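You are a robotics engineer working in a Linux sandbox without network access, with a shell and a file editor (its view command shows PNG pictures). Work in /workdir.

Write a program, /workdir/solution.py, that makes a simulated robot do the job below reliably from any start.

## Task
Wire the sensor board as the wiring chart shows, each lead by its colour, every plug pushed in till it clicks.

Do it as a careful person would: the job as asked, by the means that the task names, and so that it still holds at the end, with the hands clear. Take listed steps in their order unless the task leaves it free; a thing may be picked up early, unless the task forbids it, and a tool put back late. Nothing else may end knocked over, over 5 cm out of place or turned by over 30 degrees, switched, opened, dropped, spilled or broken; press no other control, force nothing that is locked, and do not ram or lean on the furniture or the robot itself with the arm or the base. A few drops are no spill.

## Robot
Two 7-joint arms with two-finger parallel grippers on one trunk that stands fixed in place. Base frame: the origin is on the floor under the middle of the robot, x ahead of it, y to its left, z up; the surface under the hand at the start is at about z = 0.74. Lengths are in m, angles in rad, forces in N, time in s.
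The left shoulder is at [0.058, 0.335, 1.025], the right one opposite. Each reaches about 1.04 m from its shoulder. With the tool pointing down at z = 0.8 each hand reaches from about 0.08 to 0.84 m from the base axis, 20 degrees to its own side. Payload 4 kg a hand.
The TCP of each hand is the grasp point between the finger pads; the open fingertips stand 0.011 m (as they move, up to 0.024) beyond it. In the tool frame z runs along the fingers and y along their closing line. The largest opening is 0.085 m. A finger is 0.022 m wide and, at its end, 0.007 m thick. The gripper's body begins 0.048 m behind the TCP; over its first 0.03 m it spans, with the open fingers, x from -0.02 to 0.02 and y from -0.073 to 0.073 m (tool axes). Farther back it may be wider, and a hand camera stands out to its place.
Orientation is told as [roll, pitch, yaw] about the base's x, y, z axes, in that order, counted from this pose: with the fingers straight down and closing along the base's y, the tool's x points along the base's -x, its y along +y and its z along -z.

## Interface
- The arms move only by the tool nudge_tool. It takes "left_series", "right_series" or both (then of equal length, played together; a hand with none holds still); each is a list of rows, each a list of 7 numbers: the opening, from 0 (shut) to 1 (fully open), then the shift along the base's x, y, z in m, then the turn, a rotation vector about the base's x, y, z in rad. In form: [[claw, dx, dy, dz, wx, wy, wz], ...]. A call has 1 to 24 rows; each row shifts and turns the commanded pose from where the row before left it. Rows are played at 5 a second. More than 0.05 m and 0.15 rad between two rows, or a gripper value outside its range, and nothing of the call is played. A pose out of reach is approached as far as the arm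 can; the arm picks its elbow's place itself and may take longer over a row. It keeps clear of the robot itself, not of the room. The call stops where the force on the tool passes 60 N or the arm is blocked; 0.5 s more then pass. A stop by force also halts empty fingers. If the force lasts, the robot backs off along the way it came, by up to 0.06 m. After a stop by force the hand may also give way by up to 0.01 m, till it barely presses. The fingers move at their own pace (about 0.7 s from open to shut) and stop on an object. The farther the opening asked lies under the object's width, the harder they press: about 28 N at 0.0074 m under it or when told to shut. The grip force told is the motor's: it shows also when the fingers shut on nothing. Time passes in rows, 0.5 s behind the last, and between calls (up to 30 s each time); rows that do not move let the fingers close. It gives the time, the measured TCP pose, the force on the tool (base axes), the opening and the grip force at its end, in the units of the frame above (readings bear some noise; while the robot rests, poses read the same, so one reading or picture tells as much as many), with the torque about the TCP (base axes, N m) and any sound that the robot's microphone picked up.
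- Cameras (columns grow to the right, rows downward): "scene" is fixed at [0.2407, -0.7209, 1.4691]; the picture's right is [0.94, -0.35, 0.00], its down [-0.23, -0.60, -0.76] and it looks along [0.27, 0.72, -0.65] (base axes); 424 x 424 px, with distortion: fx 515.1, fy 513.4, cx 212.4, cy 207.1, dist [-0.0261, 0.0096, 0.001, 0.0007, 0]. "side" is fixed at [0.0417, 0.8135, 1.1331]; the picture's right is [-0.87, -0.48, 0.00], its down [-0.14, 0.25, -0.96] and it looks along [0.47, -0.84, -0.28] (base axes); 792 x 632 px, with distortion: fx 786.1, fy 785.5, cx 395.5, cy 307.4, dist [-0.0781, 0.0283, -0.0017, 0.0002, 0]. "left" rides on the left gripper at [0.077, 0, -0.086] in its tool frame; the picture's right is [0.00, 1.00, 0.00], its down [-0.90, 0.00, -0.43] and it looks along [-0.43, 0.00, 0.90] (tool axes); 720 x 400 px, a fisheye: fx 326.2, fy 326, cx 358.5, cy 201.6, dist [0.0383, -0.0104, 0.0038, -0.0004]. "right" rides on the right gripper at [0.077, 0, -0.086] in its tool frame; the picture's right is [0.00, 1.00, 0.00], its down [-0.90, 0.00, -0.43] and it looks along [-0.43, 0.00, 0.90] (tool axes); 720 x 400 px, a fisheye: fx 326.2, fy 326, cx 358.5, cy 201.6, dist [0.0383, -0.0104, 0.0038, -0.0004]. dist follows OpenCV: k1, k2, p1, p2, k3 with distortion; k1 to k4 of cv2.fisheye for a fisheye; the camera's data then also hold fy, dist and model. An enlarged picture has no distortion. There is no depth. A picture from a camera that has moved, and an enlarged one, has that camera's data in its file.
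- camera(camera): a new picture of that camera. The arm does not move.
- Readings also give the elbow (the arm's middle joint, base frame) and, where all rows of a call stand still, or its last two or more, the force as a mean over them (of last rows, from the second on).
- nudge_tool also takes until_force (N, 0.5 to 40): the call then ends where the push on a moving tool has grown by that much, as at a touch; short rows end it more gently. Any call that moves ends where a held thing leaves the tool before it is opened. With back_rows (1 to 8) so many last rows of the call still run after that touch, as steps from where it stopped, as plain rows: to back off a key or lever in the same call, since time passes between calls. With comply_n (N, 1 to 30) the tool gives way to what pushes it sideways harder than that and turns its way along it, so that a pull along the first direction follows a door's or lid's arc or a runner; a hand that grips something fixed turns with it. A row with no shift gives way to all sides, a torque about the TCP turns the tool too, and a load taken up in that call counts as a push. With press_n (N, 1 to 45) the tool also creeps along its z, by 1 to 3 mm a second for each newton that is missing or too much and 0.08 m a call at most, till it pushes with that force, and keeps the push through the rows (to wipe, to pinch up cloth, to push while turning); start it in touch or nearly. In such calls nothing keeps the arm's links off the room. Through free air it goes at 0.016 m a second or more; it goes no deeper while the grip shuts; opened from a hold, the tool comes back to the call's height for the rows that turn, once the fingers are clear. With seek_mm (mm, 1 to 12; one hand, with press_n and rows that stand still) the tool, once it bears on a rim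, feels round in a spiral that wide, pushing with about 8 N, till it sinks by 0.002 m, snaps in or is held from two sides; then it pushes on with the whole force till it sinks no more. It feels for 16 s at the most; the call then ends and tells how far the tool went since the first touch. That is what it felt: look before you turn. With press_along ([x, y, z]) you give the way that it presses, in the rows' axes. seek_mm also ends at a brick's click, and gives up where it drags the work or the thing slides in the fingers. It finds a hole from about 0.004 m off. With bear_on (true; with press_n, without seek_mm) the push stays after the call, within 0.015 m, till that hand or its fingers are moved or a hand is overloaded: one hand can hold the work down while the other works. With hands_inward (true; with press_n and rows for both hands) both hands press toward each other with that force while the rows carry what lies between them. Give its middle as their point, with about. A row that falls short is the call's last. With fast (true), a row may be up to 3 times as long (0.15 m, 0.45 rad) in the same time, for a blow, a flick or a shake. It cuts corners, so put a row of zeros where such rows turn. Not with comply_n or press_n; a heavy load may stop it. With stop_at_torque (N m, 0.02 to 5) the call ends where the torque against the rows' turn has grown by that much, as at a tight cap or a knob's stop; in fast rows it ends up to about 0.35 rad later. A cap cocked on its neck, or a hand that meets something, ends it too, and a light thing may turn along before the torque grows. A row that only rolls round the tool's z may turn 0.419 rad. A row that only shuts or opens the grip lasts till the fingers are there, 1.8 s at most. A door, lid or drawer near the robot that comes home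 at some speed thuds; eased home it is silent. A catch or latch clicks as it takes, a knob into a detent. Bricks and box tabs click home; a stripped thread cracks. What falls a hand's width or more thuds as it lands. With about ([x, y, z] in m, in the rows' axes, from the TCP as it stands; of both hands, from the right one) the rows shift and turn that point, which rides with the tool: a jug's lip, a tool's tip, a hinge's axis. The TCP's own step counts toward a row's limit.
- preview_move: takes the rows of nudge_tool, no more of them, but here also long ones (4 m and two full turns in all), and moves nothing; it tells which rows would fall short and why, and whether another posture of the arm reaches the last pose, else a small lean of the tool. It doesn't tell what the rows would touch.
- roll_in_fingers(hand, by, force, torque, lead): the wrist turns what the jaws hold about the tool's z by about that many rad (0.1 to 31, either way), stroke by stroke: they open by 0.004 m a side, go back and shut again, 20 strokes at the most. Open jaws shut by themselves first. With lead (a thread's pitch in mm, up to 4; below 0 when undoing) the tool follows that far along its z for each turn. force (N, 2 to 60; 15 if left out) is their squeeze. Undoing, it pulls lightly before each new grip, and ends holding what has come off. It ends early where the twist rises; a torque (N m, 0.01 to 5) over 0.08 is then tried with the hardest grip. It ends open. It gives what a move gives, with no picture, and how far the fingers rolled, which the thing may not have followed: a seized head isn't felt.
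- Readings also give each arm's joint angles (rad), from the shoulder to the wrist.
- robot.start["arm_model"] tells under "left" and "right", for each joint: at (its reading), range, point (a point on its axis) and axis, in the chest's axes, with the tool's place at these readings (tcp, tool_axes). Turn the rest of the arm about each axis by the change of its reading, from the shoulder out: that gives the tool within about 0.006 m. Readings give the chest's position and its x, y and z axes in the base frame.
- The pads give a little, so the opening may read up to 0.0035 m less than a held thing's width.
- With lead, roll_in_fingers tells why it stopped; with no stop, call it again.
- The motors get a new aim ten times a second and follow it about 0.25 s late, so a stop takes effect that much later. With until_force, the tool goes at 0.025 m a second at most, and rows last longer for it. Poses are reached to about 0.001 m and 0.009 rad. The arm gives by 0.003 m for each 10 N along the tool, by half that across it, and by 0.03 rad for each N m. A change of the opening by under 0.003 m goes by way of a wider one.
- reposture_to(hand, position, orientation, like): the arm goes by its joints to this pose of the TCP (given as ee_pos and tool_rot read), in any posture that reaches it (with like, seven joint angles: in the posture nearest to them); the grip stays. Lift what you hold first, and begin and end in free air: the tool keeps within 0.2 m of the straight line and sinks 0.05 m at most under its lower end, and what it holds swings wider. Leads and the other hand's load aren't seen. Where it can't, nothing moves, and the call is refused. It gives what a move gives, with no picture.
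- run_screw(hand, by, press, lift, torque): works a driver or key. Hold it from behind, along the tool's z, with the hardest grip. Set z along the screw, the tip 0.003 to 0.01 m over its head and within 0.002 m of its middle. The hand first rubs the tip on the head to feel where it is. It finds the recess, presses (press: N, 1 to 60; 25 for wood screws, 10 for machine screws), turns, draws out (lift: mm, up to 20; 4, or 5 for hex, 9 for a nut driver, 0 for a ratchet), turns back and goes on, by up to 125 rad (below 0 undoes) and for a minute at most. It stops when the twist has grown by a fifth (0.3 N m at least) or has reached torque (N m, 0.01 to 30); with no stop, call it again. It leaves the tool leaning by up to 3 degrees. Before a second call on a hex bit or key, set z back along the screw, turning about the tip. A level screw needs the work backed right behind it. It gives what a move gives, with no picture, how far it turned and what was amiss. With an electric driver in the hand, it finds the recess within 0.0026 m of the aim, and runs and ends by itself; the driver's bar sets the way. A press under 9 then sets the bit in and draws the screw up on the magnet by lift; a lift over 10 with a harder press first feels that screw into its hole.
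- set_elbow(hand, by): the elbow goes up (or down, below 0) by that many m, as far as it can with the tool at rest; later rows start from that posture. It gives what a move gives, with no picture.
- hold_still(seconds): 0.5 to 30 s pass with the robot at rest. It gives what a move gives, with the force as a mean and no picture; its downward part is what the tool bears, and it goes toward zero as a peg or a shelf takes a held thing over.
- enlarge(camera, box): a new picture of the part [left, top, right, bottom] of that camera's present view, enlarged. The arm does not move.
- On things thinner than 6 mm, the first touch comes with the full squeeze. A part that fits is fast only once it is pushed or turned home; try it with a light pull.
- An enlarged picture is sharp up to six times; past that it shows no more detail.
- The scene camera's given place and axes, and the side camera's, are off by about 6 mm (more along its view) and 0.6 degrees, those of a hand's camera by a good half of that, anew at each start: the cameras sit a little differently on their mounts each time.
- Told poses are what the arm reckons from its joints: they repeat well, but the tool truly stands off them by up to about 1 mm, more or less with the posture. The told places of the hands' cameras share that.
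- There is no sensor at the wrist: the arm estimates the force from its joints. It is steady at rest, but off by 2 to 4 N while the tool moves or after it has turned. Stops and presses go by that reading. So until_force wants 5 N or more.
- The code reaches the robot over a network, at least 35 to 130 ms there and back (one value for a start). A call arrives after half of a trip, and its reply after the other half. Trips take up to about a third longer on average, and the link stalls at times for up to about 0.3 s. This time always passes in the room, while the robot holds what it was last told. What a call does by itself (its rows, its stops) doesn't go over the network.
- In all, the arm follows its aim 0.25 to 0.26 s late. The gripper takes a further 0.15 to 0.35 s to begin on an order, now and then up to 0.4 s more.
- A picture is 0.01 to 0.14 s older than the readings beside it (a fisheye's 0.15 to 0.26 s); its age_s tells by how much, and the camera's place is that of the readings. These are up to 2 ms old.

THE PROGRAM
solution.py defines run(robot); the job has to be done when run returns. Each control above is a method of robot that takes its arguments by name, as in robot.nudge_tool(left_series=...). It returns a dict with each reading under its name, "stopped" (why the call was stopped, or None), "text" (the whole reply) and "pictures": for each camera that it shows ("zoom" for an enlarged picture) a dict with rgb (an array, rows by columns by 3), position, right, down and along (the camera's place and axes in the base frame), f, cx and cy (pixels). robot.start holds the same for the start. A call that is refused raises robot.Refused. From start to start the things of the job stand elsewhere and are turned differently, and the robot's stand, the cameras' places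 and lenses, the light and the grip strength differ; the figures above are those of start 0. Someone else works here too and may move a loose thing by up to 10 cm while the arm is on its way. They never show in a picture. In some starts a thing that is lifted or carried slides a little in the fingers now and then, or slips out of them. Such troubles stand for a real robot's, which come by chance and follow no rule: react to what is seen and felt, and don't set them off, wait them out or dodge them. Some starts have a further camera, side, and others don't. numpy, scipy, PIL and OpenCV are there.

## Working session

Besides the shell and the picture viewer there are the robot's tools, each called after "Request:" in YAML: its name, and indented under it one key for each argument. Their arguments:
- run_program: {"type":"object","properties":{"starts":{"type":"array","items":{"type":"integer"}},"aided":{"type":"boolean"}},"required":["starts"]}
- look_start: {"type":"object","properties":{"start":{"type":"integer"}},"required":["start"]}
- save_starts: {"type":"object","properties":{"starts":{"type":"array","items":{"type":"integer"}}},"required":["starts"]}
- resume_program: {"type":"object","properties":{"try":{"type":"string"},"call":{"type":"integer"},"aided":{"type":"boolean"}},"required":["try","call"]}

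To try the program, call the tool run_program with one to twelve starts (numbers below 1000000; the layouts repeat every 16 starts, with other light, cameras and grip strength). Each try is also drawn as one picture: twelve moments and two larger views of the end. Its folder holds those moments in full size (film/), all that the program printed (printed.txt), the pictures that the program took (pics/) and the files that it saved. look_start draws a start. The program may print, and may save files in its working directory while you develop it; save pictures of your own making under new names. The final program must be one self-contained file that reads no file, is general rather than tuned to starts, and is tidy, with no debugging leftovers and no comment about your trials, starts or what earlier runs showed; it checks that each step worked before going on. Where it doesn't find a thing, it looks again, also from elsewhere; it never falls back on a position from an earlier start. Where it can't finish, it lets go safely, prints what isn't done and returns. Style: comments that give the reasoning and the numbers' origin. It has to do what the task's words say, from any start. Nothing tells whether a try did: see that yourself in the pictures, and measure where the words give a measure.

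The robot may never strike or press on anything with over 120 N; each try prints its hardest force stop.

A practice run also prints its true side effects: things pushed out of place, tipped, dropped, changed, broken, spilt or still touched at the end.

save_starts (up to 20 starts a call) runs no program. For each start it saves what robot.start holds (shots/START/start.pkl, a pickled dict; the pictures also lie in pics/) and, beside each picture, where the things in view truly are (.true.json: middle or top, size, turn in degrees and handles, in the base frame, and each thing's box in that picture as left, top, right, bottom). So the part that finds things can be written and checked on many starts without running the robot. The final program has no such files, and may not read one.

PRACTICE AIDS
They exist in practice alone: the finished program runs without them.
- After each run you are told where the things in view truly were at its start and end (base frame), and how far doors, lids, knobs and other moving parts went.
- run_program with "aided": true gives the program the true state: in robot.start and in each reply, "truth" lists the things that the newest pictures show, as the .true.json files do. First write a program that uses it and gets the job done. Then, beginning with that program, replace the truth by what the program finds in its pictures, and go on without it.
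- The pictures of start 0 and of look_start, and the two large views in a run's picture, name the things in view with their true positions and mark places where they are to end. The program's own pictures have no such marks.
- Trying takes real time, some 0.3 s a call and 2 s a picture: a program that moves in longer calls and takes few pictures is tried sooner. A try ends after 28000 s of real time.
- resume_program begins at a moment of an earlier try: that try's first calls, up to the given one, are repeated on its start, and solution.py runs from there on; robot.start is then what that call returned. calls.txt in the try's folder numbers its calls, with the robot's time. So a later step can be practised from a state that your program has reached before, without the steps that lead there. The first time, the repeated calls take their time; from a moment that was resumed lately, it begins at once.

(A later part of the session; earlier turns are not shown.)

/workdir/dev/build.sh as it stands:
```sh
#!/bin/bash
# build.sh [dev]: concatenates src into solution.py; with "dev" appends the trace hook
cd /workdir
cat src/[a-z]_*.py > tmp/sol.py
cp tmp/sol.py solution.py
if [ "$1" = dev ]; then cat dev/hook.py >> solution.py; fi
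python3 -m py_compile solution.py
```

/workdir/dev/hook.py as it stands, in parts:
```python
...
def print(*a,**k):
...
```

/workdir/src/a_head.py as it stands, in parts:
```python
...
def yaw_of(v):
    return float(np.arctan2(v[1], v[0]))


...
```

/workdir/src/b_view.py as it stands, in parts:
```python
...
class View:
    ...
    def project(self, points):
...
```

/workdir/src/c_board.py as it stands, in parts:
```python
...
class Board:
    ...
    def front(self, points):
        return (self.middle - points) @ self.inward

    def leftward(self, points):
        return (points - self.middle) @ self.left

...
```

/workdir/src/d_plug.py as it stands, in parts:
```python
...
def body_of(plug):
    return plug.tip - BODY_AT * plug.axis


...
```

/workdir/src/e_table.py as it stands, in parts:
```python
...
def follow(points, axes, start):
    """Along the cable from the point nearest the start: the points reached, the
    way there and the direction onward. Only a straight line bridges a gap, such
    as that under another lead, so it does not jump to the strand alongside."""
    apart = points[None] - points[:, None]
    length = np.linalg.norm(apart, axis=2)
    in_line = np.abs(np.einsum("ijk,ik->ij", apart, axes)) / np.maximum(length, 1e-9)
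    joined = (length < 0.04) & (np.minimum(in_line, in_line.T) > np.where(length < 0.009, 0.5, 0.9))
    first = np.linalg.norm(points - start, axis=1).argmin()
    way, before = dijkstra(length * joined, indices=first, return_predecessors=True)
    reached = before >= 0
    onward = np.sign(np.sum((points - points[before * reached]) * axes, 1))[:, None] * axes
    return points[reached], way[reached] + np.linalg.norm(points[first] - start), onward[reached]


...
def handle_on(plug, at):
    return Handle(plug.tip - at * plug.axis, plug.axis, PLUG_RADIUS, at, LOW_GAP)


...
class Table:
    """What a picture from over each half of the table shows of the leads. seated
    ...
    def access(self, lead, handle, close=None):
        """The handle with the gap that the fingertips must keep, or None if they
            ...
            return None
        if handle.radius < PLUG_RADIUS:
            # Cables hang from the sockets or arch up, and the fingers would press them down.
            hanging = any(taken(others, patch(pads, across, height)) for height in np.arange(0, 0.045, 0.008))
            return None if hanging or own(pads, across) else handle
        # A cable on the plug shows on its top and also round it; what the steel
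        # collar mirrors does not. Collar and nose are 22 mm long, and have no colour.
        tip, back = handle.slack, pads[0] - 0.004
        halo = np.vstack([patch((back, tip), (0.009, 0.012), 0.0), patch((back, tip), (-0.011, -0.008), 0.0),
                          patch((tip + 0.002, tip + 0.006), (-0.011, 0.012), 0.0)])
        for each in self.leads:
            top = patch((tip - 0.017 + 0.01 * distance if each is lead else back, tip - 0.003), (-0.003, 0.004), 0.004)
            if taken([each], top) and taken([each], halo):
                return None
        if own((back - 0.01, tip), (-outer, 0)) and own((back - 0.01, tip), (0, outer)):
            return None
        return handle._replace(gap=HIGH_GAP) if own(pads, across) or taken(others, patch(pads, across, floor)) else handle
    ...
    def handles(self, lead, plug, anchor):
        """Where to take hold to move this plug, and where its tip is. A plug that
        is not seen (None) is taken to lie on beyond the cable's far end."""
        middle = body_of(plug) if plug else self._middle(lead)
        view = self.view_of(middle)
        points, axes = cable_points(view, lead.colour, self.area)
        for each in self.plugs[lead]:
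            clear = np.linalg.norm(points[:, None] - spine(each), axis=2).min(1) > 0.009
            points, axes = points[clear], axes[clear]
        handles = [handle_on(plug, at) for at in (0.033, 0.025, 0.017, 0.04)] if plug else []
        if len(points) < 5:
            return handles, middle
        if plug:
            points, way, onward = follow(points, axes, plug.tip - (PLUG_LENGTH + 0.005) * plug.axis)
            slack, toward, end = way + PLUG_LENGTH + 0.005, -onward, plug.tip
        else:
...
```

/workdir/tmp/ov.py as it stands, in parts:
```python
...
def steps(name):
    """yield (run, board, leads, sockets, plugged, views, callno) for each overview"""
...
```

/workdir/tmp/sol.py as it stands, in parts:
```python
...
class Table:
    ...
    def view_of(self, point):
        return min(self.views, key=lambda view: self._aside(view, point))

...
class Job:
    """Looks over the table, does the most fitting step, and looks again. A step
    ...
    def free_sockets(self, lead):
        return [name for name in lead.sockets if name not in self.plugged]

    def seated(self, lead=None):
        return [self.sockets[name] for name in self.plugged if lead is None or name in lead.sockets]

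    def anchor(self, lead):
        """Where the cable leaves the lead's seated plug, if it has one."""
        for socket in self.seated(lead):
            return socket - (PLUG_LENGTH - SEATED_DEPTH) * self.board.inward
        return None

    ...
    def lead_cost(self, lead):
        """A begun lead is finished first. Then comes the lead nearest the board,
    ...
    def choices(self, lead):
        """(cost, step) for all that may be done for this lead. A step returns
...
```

View /workdir/tmp/m.png

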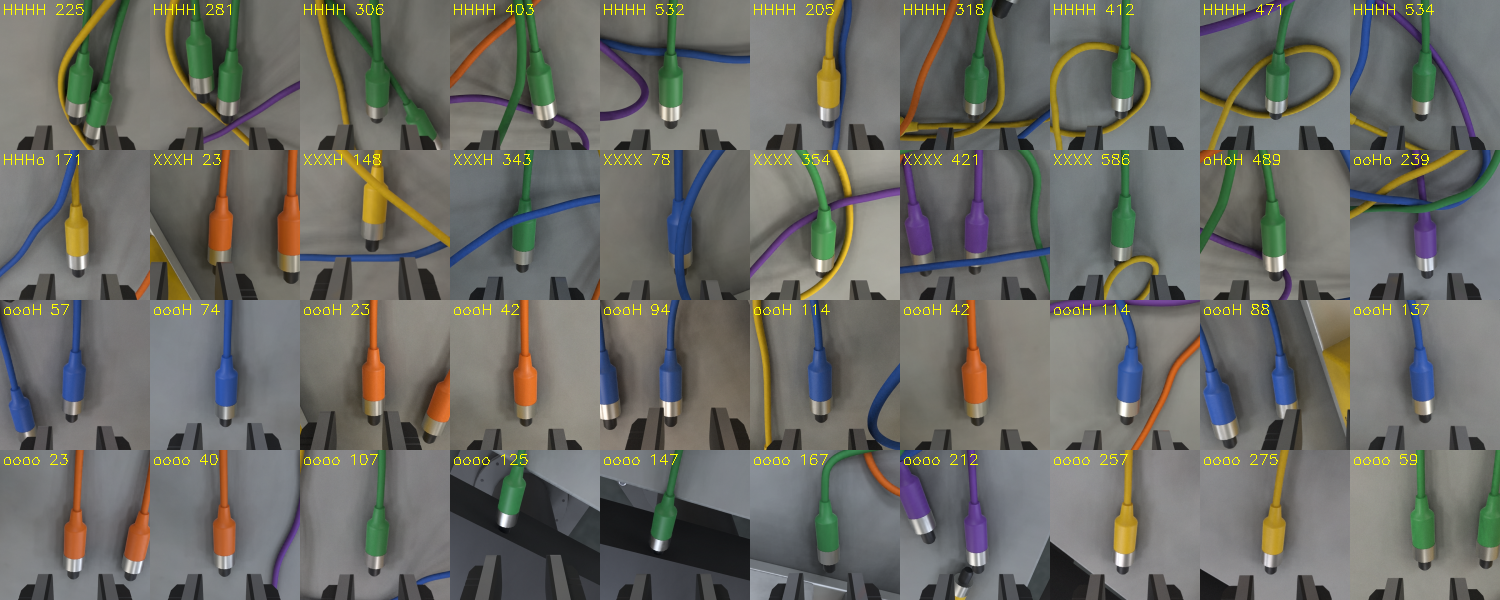

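```bash
cd /workdir && sed -i 's/(0.009, 0.012), 0.0), patch((back, tip), (-0.011, -0.008), 0.0)/(0.0105, 0.013), 0.0), patch((back, tip), (-0.0125, -0.01), 0.0)/' src/e_table.py && dev/build.sh dev && cd tmp && cat > t17.py <<'E'
# dry run of the planner on recorded overviews
from ov import *
import time
class A: pass
def job_at(name,call):
    for r,board,leads,sockets,plugged,views,n in steps(name):
        if n>=call: break
    sv=A(); sv.board,sv.leads,sv.sockets=board,leads,sockets
    j=S.Job(None,sv); j.plugged={k:None for k in plugged}
    j.table=S.Table(views(),board,{l:j.seated(l) for l in leads},[])
    return r,j,n
if __name__=='__main__':
  for name,call in (('013_start14',20),('013_start14',165),('013_start14',360),('013_start3',330),('013_start1',127),('013_start0',180)):
    t=time.time(); r,j,n=job_at(name,call); b=j.board
    print(name,n,' | '.join(l.name[-1]+': '+' '.join(f'{b.front(S.body_of(p))*1000:.0f}/{b.leftward(S.body_of(p))*1000:.0f}/{np.degrees(S.yaw_of(p.axis)):.0f}'+''.join('X' if a is None else 'H' if a.gap>.003 else 'o' for a in (j.table.access(l,S.handle_on(p,at)) for at in S.GRIPS_AT)) for p in ps) for l,ps in j.table.plugs.items() if ps))
    ch=sorted([(j.lead_cost(l)+c,l,s) for l in j.leads if j.free_sockets(l) for c,s in j.choices(l)],key=lambda x:x[0])
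    print('   ',[(round(float(c),1),l.name[-1],s.func.__name__) for c,l,s in ch[:4]])
    for l in j.leads:
        for p in j.table.plugs[l]:
            hs,_=j.table.handles(l,p,j.anchor(l)); hs.sort(key=lambda h:h.slack); print('      ',l.name[-1],len(hs),''.join('X' if j.table.access(l,h) is None else 'o' for h in hs[:40]),round(hs[-1].slack,2))
E
python3 t17.py
```

```text
013_start14 34 1: 71/107/-102ooo 28/98/-102ooo | 3: 178/4/-84ooo 220/1/-84ooo | 4: 108/-178/108ooo 30/-167/90ooo | 5: 203/-127/54ooo 238/-103/54ooo | 6: 290/129/-96ooo 248/127/-96HHH
    [(4.3, '4', 'plug_in'), (4.8, '4', 'plug_in'), (5.3, '4', 'shift'), (6.1, '4', 'shift')]
       1 135 oooooooooXXoXoXoXoXoXooooooooooooooooooo 0.5
       1 136 oooooooooooooooooooooooooooooooooooooooo 0.66
       3 163 ooooooooooXoXoXoXooooooooooooooooooooooo 0.67
       3 163 ooooooooooXoXoXoXoXoXoooXXXXXXXXXXXXXXXX 0.67
       4 90 oooooooXoXoXXoXoXoXXoXoooooooooooooooooo 0.34
       4 4 oooo 0.04
       5 136 oooooooooooooooooooooooooooooooooooooooo 0.62
       5 136 oooooooooooooooooooooooooooooooooooooooo 0.62
       6 157 oooooooooooooooooooooooooooooooooooooooo 0.63
       6 157 oooooXXXXXXXXXXXXXXXXXXXXXXXXXXXXXXXXXXX 0.63
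013_start14 167 3: 164/-26/-114ooH | 5: 238/-103/54XoX 202/-128/54HHH | 6: 291/129/-96ooo 240/117/-114ooo
    [(-3.0, '3', 'plug_in'), (-1.9, '3', 'plug_in'), (-1.2, '3', 'shift'), (7.1, '5', 'plug_in')]
       3 137 ooooXXXXXXXXXXXXXXXooooooooXXooXXoXXXoXX 0.34
       5 125 oooXoooooooooooooooooooooooooooooooooooo 0.62
       5 125 ooooXXXXXXXXXXXXXXoooooooooooooooooooooo 0.62
       6 158 oooooooooooooooooooooooooooooooooooooooo 0.63
       6 158 oooooooXXXXXXXXXXXXXXXXXXXXXXooooooooooo 0.63
013_start14 366 3: 81/-10/42ooo | 5: 204/-125/60HHH 240/-102/54HHH | 6: 134/-179/66ooo
    [(-3.0, '3', 'plug_in'), (-3.0, '6', 'plug_in'), (-2.1, '3', 'plug_in'), (-1.2, '3', 'shift')]
       3 172 ooooXXXXXXXXXXXXXXXXXXXXXXXXXXXXXXXXXXXX 0.36
       5 4 oooo 0.04
       5 115 oooXXXXXoooooooooooooooooooooooooooooooo 0.56
       6 64 oooooooooXoXoXXXoooooooooooXXXXXXXXooooo 0.53
013_start3 339 6: 195/129/84HHH
    [(-3.0, '6', 'plug_in'), (-2.3, '6', 'plug_in'), (-1.2, '6', 'shift')]
       6 26 ooooXXXXXoXoXooooooooooXXX 0.32
013_start1 127 3: 160/37/-108ooo 192/50/-102ooo | 5: 232/-111/102XXX 218/-118/108XXX
    [(4.9, '3', 'plug_in'), (5.2, '3', 'plug_in'), (5.3, '3', 'plug_in'), (5.6, '3', 'plug_in')]
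       3 177 oooooooooXooXooXoXoooooooooooooooooooooo 0.63
       3 177 ooooXXoooooooooooooooooooooooooooooooooo 0.66
       5 157 XXXXXXXXXXXXXXXoooooooooXXXXXXXooooooooo 0.66
       5 157 XXXXXXXoooXXooooooooooooooooooooooXXXXXX 0.63
013_start0 180 3: 208/-150/-66ooo 188/-203/-96HHH | 5: 290/-23/102XXX 261/-43/114ooo
    [(5.7, '3', 'plug_in'), (6.2, '3', 'plug_in'), (6.2, '3', 'plug_in'), (6.5, '3', 'plug_in')]
       3 131 ooooXXXXXXXXXXXXXXXXXXXXXXXooooooooooXXo 0.48
       3 131 oooXXXXXXXXXXXXXXXXXXXXXoooooooooooooooo 0.48
       5 144 XXXXXXXXXXXXXXXooooooooooooooooooooooooo 0.66
       5 144 XXooXXXXXXXXXXXXXXXXXXXXXXXXXXXXXXXXXooo 0.63
```

```bash
cd /workdir/tmp && cat > t18.py <<'E'
from t17 import *
ims=[]
for name,call,li,pi in (('013_start14',20,0,0),('013_start14',360,3,0),('013_start14',360,1,0),('013_start3',330,4,0)):
    r,j,n=job_at(name,call); l=j.leads[li]; p=j.table.plugs[l][pi]; T=j.table
    hs,_=T.handles(l,p,j.anchor(l)); v=T.view_of(S.body_of(p))
    im=cv2.resize(v.picture['rgb'][...,::-1].copy(),None,fx=2,fy=2,interpolation=cv2.INTER_CUBIC)
    for h in hs:
        x=v.project(h.point)*2+.5; c=int(min(255,h.slack*800)); cv2.circle(im,tuple(x.astype(int)),2,(c,c,255) if T.access(l,h) is None else (c,c,0),-1)
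    x=(v.project(p.tip)*2).astype(int); cv2.circle(im,tuple(x),6,(0,0,0),1)
    ims.append(im[100:620,350:1100])
cv2.imwrite('m.png',np.vstack([np.hstack(ims[:2]),np.hstack(ims[2:])]))
E
python3 t18.py
```

```text
(no output)
```

View /workdir/tmp/m.png

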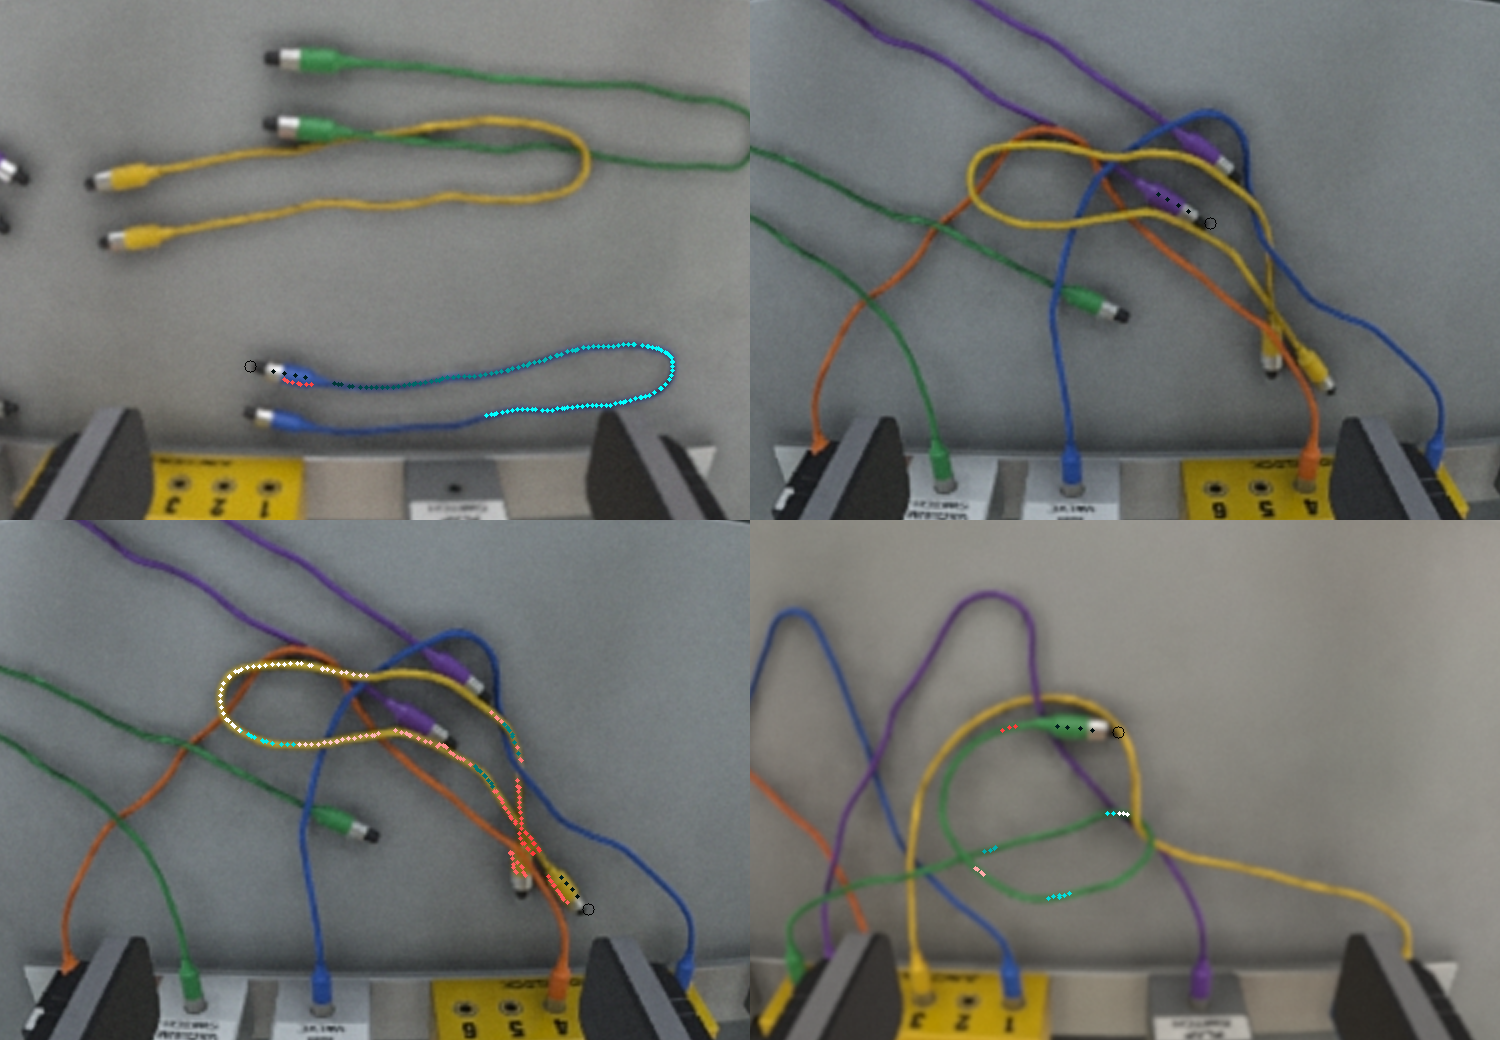

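```bash
cd /workdir && sed -i 's/joined = (length < 0.04) & (np.minimum(in_line, in_line.T) > np.where(length < 0.009, 0.5, 0.9))/joined = np.minimum(in_line, in_line.T) > np.interp(length, (0.008, 0.01, 0.04, 0.07), (0.5, 0.9, 0.9, 1.0))/' src/e_table.py && sed -i 's/clear = np.linalg.norm(points\[:, None\] - spine(each), axis=2).min(1) > 0.009/clear = np.linalg.norm(points[:, None] - spine(each), axis=2).min(1) > 0.012/' src/e_table.py && dev/build.sh dev
```

```text
(no output)
```

Request:
run_program:
  starts: [3,14,2,4]

```text
start 3: the program ran to its end; ended at 642 s after 352 calls; force stops 0; side effects: none; picture: runs/014_start3/film.png
truly, at the start (base frame, m): yellow lead middle [0.376, 0.188, 0.747]; yellow plug middle [0.409, 0.023, 0.747], turned -159.0 degrees; yellow plug middle [0.449, 0.038, 0.747], turned -159.0 degrees; purple lead middle [0.371, -0.318, 0.744]; purple plug middle [0.353, -0.147, 0.747], turned 0.0 degrees; purple plug middle [0.394, -0.151, 0.747], turned -179.0 degrees; blue lead middle [0.432, 0.287, 0.745]; blue plug middle [0.517, 0.14, 0.747], turned -138.0 degrees; blue plug middle [0.556, 0.167, 0.747], turned -146.0 degrees; green lead middle [0.42, 0.327, 0.743]; green plug middle [0.316, 0.192, 0.747], turned 151.0 degrees; green plug middle [0.351, 0.171, 0.747], turned 153.0 degrees; orange lead middle [0.467, -0.225, 0.744]; orange plug middle [0.532, -0.071, 0.747], turned 159.0 degrees; orange plug middle [0.571, -0.087, 0.747], turned 150.0 degrees; wiring chart middle [0.795, -0.019, 0.903], turned -90.0 degrees
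truly, at the end (base frame, m): yellow lead middle [0.482, 0.144, 0.768]; yellow plug middle [0.593, 0.017, 0.789], turned -96.0 degrees; yellow plug middle [0.593, 0.375, 0.79], turned -174.0 degrees; purple lead middle [0.482, 0.015, 0.765]; purple plug middle [0.593, 0.22, 0.79], turned -79.0 degrees; purple plug middle [0.593, -0.051, 0.789], turned 76.0 degrees; blue lead middle [0.45, -0.065, 0.76]; blue plug middle [0.593, -0.19, 0.79], turned -93.0 degrees; blue plug middle [0.593, 0.086, 0.789], turned -112.0 degrees; green lead middle [0.484, -0.112, 0.772]; green plug middle [0.593, -0.085, 0.79], turned 101.0 degrees; green plug middle [0.593, -0.284, 0.79], turned 91.0 degrees; orange lead middle [0.462, -0.198, 0.764]; orange plug middle [0.593, -0.017, 0.789], turned 84.0 degrees; orange plug middle [0.593, -0.38, 0.789], turned -93.0 degrees
4p 4~154 4d 1p [96R] [108D] [121D] 1~113 1d 3p [184R] [193R] 3~85 3~72 3d 5d 5p 6p [315D] 6d All leads are plugged in.
real s 644

start 14: the program ran to its end; ended at 715 s after 380 calls; force stops 0; side effects: none; picture: runs/014_start14/film.png
truly, at the start (base frame, m): yellow lead middle [0.39, 0.115, 0.744]; yellow plug middle [0.39, -0.055, 0.747], turned 8.0 degrees; yellow plug middle [0.432, -0.051, 0.748], turned 8.0 degrees; purple lead middle [0.299, -0.303, 0.742]; purple plug middle [0.374, -0.15, 0.747], turned -34.0 degrees; purple plug middle [0.409, -0.173, 0.747], turned -34.0 degrees; blue lead middle [0.557, 0.211, 0.743]; blue plug middle [0.538, 0.05, 0.747], turned -15.0 degrees; blue plug middle [0.579, 0.039, 0.747], turned -14.0 degrees; green lead middle [0.352, 0.239, 0.743]; green plug middle [0.319, 0.072, 0.747], turned 176.0 degrees; green plug middle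 [0.361, 0.069, 0.748], turned -166.0 degrees; orange lead middle [0.576, -0.381, 0.743]; orange plug middle [0.541, -0.214, 0.747], turned -175.0 degrees; orange plug middle [0.583, -0.211, 0.747], turned -176.0 degrees
truly, at the end (base frame, m): yellow lead middle [0.51, 0.132, 0.767]; yellow plug middle [0.593, -0.032, 0.79], turned -94.0 degrees; yellow plug middle [0.593, 0.325, 0.79], turned 93.0 degrees; purple lead middle [0.449, 0.005, 0.756]; purple plug middle [0.593, 0.17, 0.789], turned 40.0 degrees; purple plug middle [0.593, -0.101, 0.789], turned 74.0 degrees; blue lead middle [0.479, -0.038, 0.761]; blue plug middle [0.593, -0.239, 0.789], turned -135.0 degrees; blue plug middle [0.593, 0.036, 0.79], turned 93.0 degrees; green lead middle [0.437, -0.216, 0.759]; green plug middle [0.593, -0.335, 0.789], turned -102.0 degrees; green plug middle [0.593, -0.135, 0.789], turned 95.0 degrees; orange lead middle [0.459, -0.234, 0.76]; orange plug middle [0.593, -0.067, 0.79], turned 40.0 degrees; orange plug middle [0.594, -0.43, 0.79], turned 86.0 degrees
4p 4~94 4~98 4d 1d [115R] 1~73 1p 3p 3d 6d 6~221 lead 3: has come out of the device for port 3.
3d [264R] [273R] [282R] 6~107 6p [326P] 5d 5p All leads are plugged in.
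real s 724

start 2: the program ran to its end; ended at 578 s after 298 calls; force stops 0; side effects: none; picture: runs/014_start2/film.png
truly, at the start (base frame, m): yellow lead middle [0.524, 0.252, 0.743]; yellow plug middle [0.494, 0.082, 0.747], turned -6.0 degrees; yellow plug middle [0.534, 0.085, 0.747], turned -180.0 degrees; purple lead middle [0.498, -0.311, 0.744]; purple plug middle [0.457, -0.153, 0.747], turned -7.0 degrees; purple plug middle [0.526, -0.133, 0.748], turned -172.0 degrees; blue lead middle [0.616, 0.271, 0.743]; blue plug middle [0.582, 0.109, 0.747], turned -12.0 degrees; blue plug middle [0.623, 0.096, 0.747], turned 2.0 degrees; green lead middle [0.4, 0.348, 0.743]; green plug middle [0.445, 0.183, 0.747], turned -157.0 degrees; green plug middle [0.484, 0.2, 0.747], turned -157.0 degrees; orange lead middle [0.546, -0.201, 0.743]; orange plug middle [0.583, -0.035, 0.747], turned 161.0 degrees; orange plug middle [0.622, -0.048, 0.747], turned 144.0 degrees
truly, at the end (base frame, m): yellow lead middle [0.633, 0.205, 0.763]; yellow plug middle [0.693, 0.017, 0.789], turned 110.0 degrees; yellow plug middle [0.693, 0.375, 0.789], turned 139.0 degrees; purple lead middle [0.541, 0.083, 0.759]; purple plug middle [0.693, 0.22, 0.789], turned 76.0 degrees; purple plug middle [0.693, -0.051, 0.789], turned -82.0 degrees; blue lead middle [0.542, -0.054, 0.757]; blue plug middle [0.693, -0.19, 0.789], turned -107.0 degrees; blue plug middle [0.693, 0.085, 0.789], turned 125.0 degrees; green lead middle [0.543, -0.178, 0.76]; green plug middle [0.693, -0.085, 0.79], turned 160.0 degrees; green plug middle [0.693, -0.285, 0.788], turned 137.0 degrees; orange lead middle [0.559, -0.208, 0.757]; orange plug middle [0.693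, -0.017, 0.79], turned 31.0 degrees; orange plug middle [0.693, -0.38, 0.789], turned 9.0 degrees
4d 4p 1p 1d 3p [113R] [125D] 3~17 3d 5d 5~258 5p 6~72 [244R] 6p 6d All leads are plugged in.
real s 539

start 4: the program ran to its end; ended at 472 s after 254 calls; force stops 0; side effects: none; picture: runs/014_start4/film.png
truly, at the start (base frame, m): yellow lead middle [0.467, 0.256, 0.743]; yellow plug middle [0.405, 0.089, 0.747], turned 162.0 degrees; yellow plug middle [0.449, 0.096, 0.747], turned 165.0 degrees; purple lead middle [0.405, -0.24, 0.743]; purple plug middle [0.346, -0.08, 0.747], turned -167.0 degrees; purple plug middle [0.387, -0.071, 0.747], turned -168.0 degrees; blue lead middle [0.533, 0.373, 0.744]; blue plug middle [0.535, 0.215, 0.748], turned 15.0 degrees; blue plug middle [0.564, 0.197, 0.747], turned 3.0 degrees; green lead middle [0.368, 0.33, 0.743]; green plug middle [0.314, 0.169, 0.747], turned 168.0 degrees; green plug middle [0.355, 0.16, 0.747], turned 168.0 degrees; orange lead middle [0.536, -0.202, 0.743]; orange plug middle [0.518, -0.033, 0.747], turned 179.0 degrees; orange plug middle [0.56, -0.033, 0.747], turned 178.0 degrees
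truly, at the end (base frame, m): yellow lead middle [0.528, 0.255, 0.762]; yellow plug middle [0.593, 0.067, 0.79], turned -154.0 degrees; yellow plug middle [0.593, 0.425, 0.79], turned 95.0 degrees; purple lead middle [0.444, 0.114, 0.759]; purple plug middle [0.593, 0.27, 0.79], turned -36.0 degrees; purple plug middle [0.593, 0.0, 0.789], turned 72.0 degrees; blue lead middle [0.464, 0.031, 0.762]; blue plug middle [0.593, -0.14, 0.79], turned 92.0 degrees; blue plug middle [0.593, 0.135, 0.79], turned -90.0 degrees; green lead middle [0.435, -0.145, 0.758]; green plug middle [0.593, -0.235, 0.789], turned 164.0 degrees; green plug middle [0.593, -0.034, 0.789], turned 133.0 degrees; orange lead middle [0.458, -0.146, 0.758]; orange plug middle [0.593, 0.033, 0.789], turned -51.0 degrees; orange plug middle [0.594, -0.33, 0.79], turned -86.0 degrees
4d 4p 1d 1~102 1~87 1p 3p 3d 5d 5p 6d 6p All leads are plugged in.
real s 470
```

```bash
cd /workdir && cp -r src old/src_v3
```

```text
(no output)
```

Request:
run_program:
  starts: [5,6,7,8,9,10,11,12]

```text
start 5: the program ran to its end; ended at 601 s after 324 calls; force stops 0; side effects: none; picture: runs/015_start5/film.png
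truly, at the start (base frame, m): yellow lead middle [0.459, 0.175, 0.747]; yellow plug middle [0.5, 0.013, 0.747], turned -158.0 degrees; yellow plug middle [0.539, 0.029, 0.747], turned -158.0 degrees; purple lead middle [0.414, -0.296, 0.743]; purple plug middle [0.443, -0.128, 0.747], turned 163.0 degrees; purple plug middle [0.483, -0.14, 0.747], turned 162.0 degrees; blue lead middle [0.576, 0.261, 0.744]; blue plug middle [0.621, 0.098, 0.747], turned -160.0 degrees; blue plug middle [0.66, 0.112, 0.747], turned -157.0 degrees; green lead middle [0.489, 0.283, 0.744]; green plug middle [0.417, 0.128, 0.747], turned 162.0 degrees; green plug middle [0.458, 0.115, 0.747], turned 162.0 degrees; orange lead middle [0.647, -0.288, 0.743]; orange plug middle [0.608, -0.121, 0.747], turned -174.0 degrees; orange plug middle [0.65, -0.117, 0.747], turned -175.0 degrees
truly, at the end (base frame, m): yellow lead middle [0.648, 0.213, 0.783]; yellow plug middle [0.693, 0.017, 0.79], turned -95.0 degrees; yellow plug middle [0.693, 0.375, 0.791], turned -71.0 degrees; purple lead middle [0.606, 0.038, 0.778]; purple plug middle [0.693, 0.22, 0.79], turned 9.0 degrees; purple plug middle [0.693, -0.051, 0.79], turned -90.0 degrees; blue lead middle [0.559, -0.044, 0.771]; blue plug middle [0.693, -0.19, 0.789], turned -91.0 degrees; blue plug middle [0.693, 0.085, 0.789], turned -101.0 degrees; green lead middle [0.615, -0.111, 0.781]; green plug middle [0.693, -0.285, 0.79], turned 117.0 degrees; green plug middle [0.693, -0.085, 0.79], turned -85.0 degrees; orange lead middle [0.582, -0.152, 0.77]; orange plug middle [0.69, -0.016, 0.789], turned -105.0 degrees; orange plug middle [0.691, -0.379, 0.79], turned -80.0 degrees
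4d 4p 1p 1d 3p 3~253 3d 5d [179 plug of lead 5 is held so that hand would meet board.] [183 right hand fell short of its goal.] [193R] [205D] 5~94 5p 6d [271P] 6~17 6p All leads are plugged in.
real s 702

start 6: the program ran to its end; ended at 561 s after 309 calls; force stops 0; side effects: none; picture: runs/015_start6/film.png
truly, at the start (base frame, m): yellow lead middle [0.389, 0.198, 0.743]; yellow plug middle [0.417, 0.029, 0.747], turned -164.0 degrees; yellow plug middle [0.458, 0.041, 0.747], turned -164.0 degrees; purple lead middle [0.429, -0.225, 0.743]; purple plug middle [0.351, -0.073, 0.747], turned -160.0 degrees; purple plug middle [0.391, -0.058, 0.747], turned -161.0 degrees; blue lead middle [0.552, 0.292, 0.743]; blue plug middle [0.518, 0.133, 0.747], turned -21.0 degrees; blue plug middle [0.557, 0.119, 0.747], turned -20.0 degrees; green lead middle [0.256, 0.315, 0.721]; green plug middle [0.302, 0.154, 0.747], turned -152.0 degrees; green plug middle [0.339, 0.175, 0.747], turned -151.0 degrees; orange lead middle [0.559, -0.226, 0.743]; orange plug middle [0.513, -0.065, 0.747], turned -168.0 degrees; orange plug middle [0.554, -0.055, 0.747], turned -168.0 degrees; wiring chart middle [0.835, 0.045, 0.903], turned -87.0 degrees
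truly, at the end (base frame, m): yellow lead middle [0.457, 0.204, 0.759]; yellow plug middle [0.593, 0.018, 0.789], turned -102.0 degrees; yellow plug middle [0.593, 0.375, 0.789], turned 123.0 degrees; purple lead middle [0.497, 0.064, 0.77]; purple plug middle [0.593, 0.221, 0.789], turned 83.0 degrees; purple plug middle [0.593, -0.051, 0.79], turned 81.0 degrees; blue lead middle [0.443, -0.057, 0.757]; blue plug middle [0.593, -0.19, 0.789], turned -134.0 degrees; blue plug middle [0.593, 0.085, 0.79], turned 95.0 degrees; green lead middle [0.433, -0.187, 0.765]; green plug middle [0.593, -0.285, 0.789], turned -90.0 degrees; green plug middle [0.593, -0.085, 0.789], turned -98.0 degrees; orange lead middle [0.51, -0.218, 0.76]; orange plug middle [0.593, -0.017, 0.79], turned 81.0 degrees; orange plug middle [0.593, -0.38, 0.789], turned -60.0 degrees
4d 4p 1p [86slip] 1d 3p [132R] [144D] [154R] [163R] 3~165 3d 5d 5p 6~73 6d 6p All leads are plugged in.
real s 568

start 7: the program ran to its end; ended at 634 s after 367 calls; force stops 0; side effects: none; picture: runs/015_start7/film.png
truly, at the start (base frame, m): yellow lead middle [0.376, 0.292, 0.743]; yellow plug middle [0.403, 0.125, 0.747], turned -164.0 degrees; yellow plug middle [0.444, 0.134, 0.747], turned -164.0 degrees; purple lead middle [0.444, -0.13, 0.743]; purple plug middle [0.361, 0.021, 0.747], turned -160.0 degrees; purple plug middle [0.401, 0.034, 0.747], turned -158.0 degrees; blue lead middle [0.53, 0.282, 0.743]; blue plug middle [0.501, 0.114, 0.747], turned -3.0 degrees; blue plug middle [0.543, 0.111, 0.747], turned -2.0 degrees; green lead middle [0.29, 0.417, 0.743]; green plug middle [0.31, 0.235, 0.747], turned -170.0 degrees; green plug middle [0.347, 0.276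, 0.748], turned -179.0 degrees; orange lead middle [0.432, -0.266, 0.745]; orange plug middle [0.501, -0.11, 0.748], turned 157.0 degrees; orange plug middle [0.527, -0.126, 0.748], turned -43.0 degrees; wiring chart middle [0.83, 0.04, 0.903], turned -98.0 degrees
truly, at the end (base frame, m): yellow lead middle [0.459, 0.256, 0.759]; yellow plug middle [0.593, 0.067, 0.789], turned 103.0 degrees; yellow plug middle [0.593, 0.425, 0.789], turned -100.0 degrees; purple lead middle [0.441, 0.131, 0.758]; purple plug middle [0.593, 0.27, 0.789], turned -83.0 degrees; purple plug middle [0.593, -0.001, 0.79], turned -33.0 degrees; blue lead middle [0.507, 0.087, 0.767]; blue plug middle [0.593, -0.139, 0.79], turned 119.0 degrees; blue plug middle [0.593, 0.135, 0.789], turned 102.0 degrees; green lead middle [0.433, -0.135, 0.76]; green plug middle [0.593, -0.235, 0.789], turned -105.0 degrees; green plug middle [0.593, -0.035, 0.79], turned 108.0 degrees; orange lead middle [0.458, -0.147, 0.757]; orange plug middle [0.593, 0.033, 0.79], turned 82.0 degrees; orange plug middle [0.593, -0.33, 0.79], turned -79.0 degrees
4d 4p 1p 1d [97R] [106R] 6d 6p 5p 5~126 [202 plug of lead 5 is held so that hand would meet board.] lead 1: has come out of port 1.
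1p 5d 3~17 3p [297R] [306R] [315R] 3~159 3d All leads are plugged in.
real s 726

start 8: the program ran to its end; ended at 526 s after 282 calls; force stops 0; side effects: none; picture: runs/015_start8/film.png
truly, at the start (base frame, m): yellow lead middle [0.588, 0.217, 0.745]; yellow plug middle [0.518, 0.062, 0.747], turned -21.0 degrees; yellow plug middle [0.564, 0.048, 0.747], turned -12.0 degrees; purple lead middle [0.387, -0.323, 0.742]; purple plug middle [0.43, -0.157, 0.747], turned -22.0 degrees; purple plug middle [0.469, -0.173, 0.747], turned -22.0 degrees; blue lead middle [0.57, 0.224, 0.745]; blue plug middle [0.641, 0.073, 0.747], turned -161.0 degrees; blue plug middle [0.673, 0.089, 0.747], turned -146.0 degrees; green lead middle [0.526, 0.266, 0.747]; green plug middle [0.401, 0.154, 0.748], turned 128.0 degrees; green plug middle [0.439, 0.125, 0.747], turned 154.0 degrees; orange lead middle [0.667, -0.313, 0.743]; orange plug middle [0.622, -0.163, 0.747], turned -148.0 degrees; orange plug middle [0.657, -0.141, 0.747], turned -149.0 degrees
truly, at the end (base frame, m): yellow lead middle [0.562, 0.124, 0.761]; yellow plug middle [0.693, -0.033, 0.789], turned 88.0 degrees; yellow plug middle [0.693, 0.325, 0.789], turned 98.0 degrees; purple lead middle [0.576, -0.038, 0.77]; purple plug middle [0.692, 0.168, 0.79], turned -86.0 degrees; purple plug middle [0.693, -0.102, 0.79], turned 93.0 degrees; blue lead middle [0.563, -0.094, 0.758]; blue plug middle [0.693, 0.035, 0.79], turned -92.0 degrees; blue plug middle [0.693, -0.24, 0.79], turned 92.0 degrees; green lead middle [0.603, -0.156, 0.774]; green plug middle [0.693, -0.135, 0.79], turned -89.0 degrees; green plug middle [0.693, -0.335, 0.789], turned -97.0 degrees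; orange lead middle [0.604, -0.25, 0.76]; orange plug middle [0.693, -0.067, 0.79], turned -81.0 degrees; orange plug middle [0.693, -0.43, 0.789], turned 83.0 degrees
4d 4p 1p 1~120 1d [118R] 3~73 3d 3~186 3p 5d 5p 6p 6d All leads are plugged in.
real s 589

start 9: the program ran to its end; ended at 677 s after 377 calls; force stops 0; side effects: none; picture: runs/015_start9/film.png
truly, at the start (base frame, m): yellow lead middle [0.501, 0.23, 0.743]; yellow plug middle [0.414, 0.083, 0.747], turned 156.0 degrees; yellow plug middle [0.452, 0.066, 0.747], turned 156.0 degrees; purple lead middle [0.35, -0.167, 0.743]; purple plug middle [0.37, 0.003, 0.747], turned 166.0 degrees; purple plug middle [0.411, -0.007, 0.747], turned 165.0 degrees; blue lead middle [0.56, 0.243, 0.744]; blue plug middle [0.506, 0.086, 0.747], turned -18.0 degrees; blue plug middle [0.545, 0.073, 0.747], turned -18.0 degrees; green lead middle [0.336, 0.284, 0.743]; green plug middle [0.321, 0.114, 0.747], turned -178.0 degrees; green plug middle [0.363, 0.116, 0.747], turned -178.0 degrees; orange lead middle [0.455, -0.346, 0.743]; orange plug middle [0.502, -0.182, 0.747], turned 157.0 degrees; orange plug middle [0.541, -0.198, 0.747], turned 156.0 degrees
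truly, at the end (base frame, m): yellow lead middle [0.486, 0.18, 0.766]; yellow plug middle [0.593, 0.017, 0.789], turned 139.0 degrees; yellow plug middle [0.593, 0.375, 0.789], turned 94.0 degrees; purple lead middle [0.441, 0.083, 0.762]; purple plug middle [0.593, 0.22, 0.79], turned 61.0 degrees; purple plug middle [0.593, -0.051, 0.79], turned 86.0 degrees; blue lead middle [0.505, 0.039, 0.768]; blue plug middle [0.593, -0.188, 0.79], turned -98.0 degrees; blue plug middle [0.591, 0.086, 0.789], turned 167.0 degrees; green lead middle [0.434, -0.189, 0.76]; green plug middle [0.593, -0.285, 0.79], turned -93.0 degrees; green plug middle [0.593, -0.085, 0.79], turned 102.0 degrees; orange lead middle [0.458, -0.199, 0.758]; orange plug middle [0.593, -0.017, 0.79], turned 95.0 degrees; orange plug middle [0.593, -0.38, 0.79], turned 28.0 degrees
4d 4p 1p 1d 3p [122slip] [132R] [144D] 3~127 [175W] 3d 5d [222R] 5~107 5p 6~92 6d [302R] [314D] [324R] 6~114 6p All leads are plugged in.
real s 763

start 10: the program ran to its end; ended at 790 s after 430 calls; force stops 0; side effects: none; picture: runs/015_start10/film.png
truly, at the start (base frame, m): yellow lead middle [0.495, 0.28, 0.744]; yellow plug middle [0.442, 0.116, 0.747], turned 172.0 degrees; yellow plug middle [0.478, 0.113, 0.747], turned 171.0 degrees; purple lead middle [0.469, -0.197, 0.745]; purple plug middle [0.366, -0.06, 0.747], turned -149.0 degrees; purple plug middle [0.403, -0.04, 0.747], turned -151.0 degrees; blue lead middle [0.545, 0.258, 0.744]; blue plug middle [0.529, 0.091, 0.747], turned -6.0 degrees; blue plug middle [0.567, 0.088, 0.747], turned 2.0 degrees; green lead middle [0.356, 0.366, 0.743]; green plug middle [0.386, 0.198, 0.747], turned -163.0 degrees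; green plug middle [0.427, 0.21, 0.747], turned -163.0 degrees; orange lead middle [0.487, -0.178, 0.744]; orange plug middle [0.535, -0.016, 0.747], turned -15.0 degrees; orange plug middle [0.573, -0.03, 0.747], turned -21.0 degrees; wiring chart middle [0.871, -0.013, 0.903], turned -88.0 degrees
truly, at the end (base frame, m): yellow lead middle [0.541, 0.26, 0.772]; yellow plug middle [0.643, 0.067, 0.789], turned 73.0 degrees; yellow plug middle [0.643, 0.425, 0.79], turned 92.0 degrees; purple lead middle [0.502, 0.17, 0.765]; purple plug middle [0.642, 0.271, 0.791], turned -75.0 degrees; purple plug middle [0.643, -0.001, 0.789], turned 96.0 degrees; blue lead middle [0.492, 0.004, 0.757]; blue plug middle [0.643, -0.14, 0.789], turned 145.0 degrees; blue plug middle [0.643, 0.135, 0.789], turned 106.0 degrees; green lead middle [0.492, -0.176, 0.762]; green plug middle [0.643, -0.235, 0.79], turned -94.0 degrees; green plug middle [0.643, -0.035, 0.79], turned -95.0 degrees; orange lead middle [0.506, -0.144, 0.757]; orange plug middle [0.643, 0.033, 0.789], turned 17.0 degrees; orange plug middle [0.643, -0.329, 0.789], turned -85.0 degrees
4d 4p 1p 1d 6d 6p 3~93 3d [168R] 3~77 3p [213P] [222R] [231R] [240R] [249R] [258P] [267R] [283 right hand was  in row 2 (right hand): arm was blocked; c] lead 6: has come out of port 6.
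lead 6: has come out of the device for port 6.
6d 6p 5d [367P] [376R] 5~374 5p All leads are plugged in.
real s 929

start 11: the program ran to its end; ended at 565 s after 309 calls; force stops 0; side effects: none; picture: runs/015_start11/film.png
truly, at the start (base frame, m): yellow lead middle [0.398, 0.266, 0.745]; yellow plug middle [0.434, 0.102, 0.748], turned -135.0 degrees; yellow plug middle [0.469, 0.109, 0.747], turned 10.0 degrees; purple lead middle [0.387, -0.337, 0.744]; purple plug middle [0.339, -0.172, 0.747], turned -171.0 degrees; purple plug middle [0.38, -0.167, 0.747], turned -175.0 degrees; blue lead middle [0.577, 0.216, 0.743]; blue plug middle [0.519, 0.068, 0.747], turned -34.0 degrees; blue plug middle [0.554, 0.045, 0.747], turned -33.0 degrees; green lead middle [0.432, 0.217, 0.743]; green plug middle [0.312, 0.095, 0.747], turned -30.0 degrees; green plug middle [0.348, 0.074, 0.747], turned 159.0 degrees; orange lead middle [0.457, -0.254, 0.744]; orange plug middle [0.496, -0.089, 0.747], turned -16.0 degrees; orange plug middle [0.535, -0.101, 0.747], turned -22.0 degrees
truly, at the end (base frame, m): yellow lead middle [0.484, 0.145, 0.76]; yellow plug middle [0.593, 0.325, 0.79], turned -100.0 degrees; yellow plug middle [0.593, -0.033, 0.79], turned 93.0 degrees; purple lead middle [0.448, 0.009, 0.768]; purple plug middle [0.593, 0.17, 0.789], turned 83.0 degrees; purple plug middle [0.593, -0.101, 0.79], turned 82.0 degrees; blue lead middle [0.447, -0.108, 0.753]; blue plug middle [0.593, -0.24, 0.789], turned -123.0 degrees; blue plug middle [0.593, 0.035, 0.789], turned -100.0 degrees; green lead middle [0.506, -0.178, 0.773]; green plug middle [0.593, -0.135, 0.789], turned -88.0 degrees; green plug middle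 [0.594, -0.335, 0.79], turned -99.0 degrees; orange lead middle [0.457, -0.255, 0.756]; orange plug middle [0.593, -0.068, 0.789], turned -13.0 degrees; orange plug middle [0.593, -0.429, 0.789], turned -83.0 degrees
4d 4p 1p 1d 3~68 3d 3p 5d [170R] [179R] 5~152 [213SQ] 5p 6~71 6d 6p All leads are plugged in.
real s 633

start 12: the program ran to its end; ended at 607 s after 345 calls; force stops 0; side effects: none; picture: runs/015_start12/film.png
truly, at the start (base frame, m): yellow lead middle [0.374, 0.301, 0.744]; yellow plug middle [0.378, 0.133, 0.747], turned 180.0 degrees; yellow plug middle [0.42, 0.14, 0.75], turned -55.0 degrees; purple lead middle [0.289, -0.265, 0.743]; purple plug middle [0.317, -0.097, 0.747], turned 163.0 degrees; purple plug middle [0.357, -0.109, 0.747], turned 163.0 degrees; blue lead middle [0.438, 0.155, 0.743]; blue plug middle [0.408, -0.011, 0.747], turned 29.0 degrees; blue plug middle [0.445, 0.009, 0.747], turned -161.0 degrees; green lead middle [0.26, 0.309, 0.743]; green plug middle [0.273, 0.136, 0.747], turned 3.0 degrees; green plug middle [0.312, 0.152, 0.747], turned 9.0 degrees; orange lead middle [0.53, -0.308, 0.743]; orange plug middle [0.476, -0.163, 0.747], turned -141.0 degrees; orange plug middle [0.509, -0.137, 0.747], turned -143.0 degrees; wiring chart middle [0.783, -0.092, 0.903], turned -87.0 degrees
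truly, at the end (base frame, m): yellow lead middle [0.441, 0.138, 0.768]; yellow plug middle [0.543, -0.032, 0.789], turned -17.0 degrees; yellow plug middle [0.543, 0.325, 0.791], turned -95.0 degrees; purple lead middle [0.39, 0.034, 0.759]; purple plug middle [0.543, 0.17, 0.789], turned -80.0 degrees; purple plug middle [0.543, -0.101, 0.788], turned 75.0 degrees; blue lead middle [0.432, -0.03, 0.764]; blue plug middle [0.543, -0.24, 0.789], turned -151.0 degrees; blue plug middle [0.543, 0.035, 0.79], turned 112.0 degrees; green lead middle [0.384, -0.238, 0.759]; green plug middle [0.543, -0.335, 0.79], turned -100.0 degrees; green plug middle [0.543, -0.135, 0.79], turned 113.0 degrees; orange lead middle [0.463, -0.242, 0.76]; orange plug middle [0.543, -0.067, 0.79], turned -76.0 degrees; orange plug middle [0.543, -0.43, 0.789], turned 84.0 degrees
4d 4p 1p 1d 3p [117R] [126R] [138D] 3~119 3d 5d [204R] 5~171 5~17 5p [265R] [274R] 6~91 6d 6p All leads are plugged in.
real s 686
```

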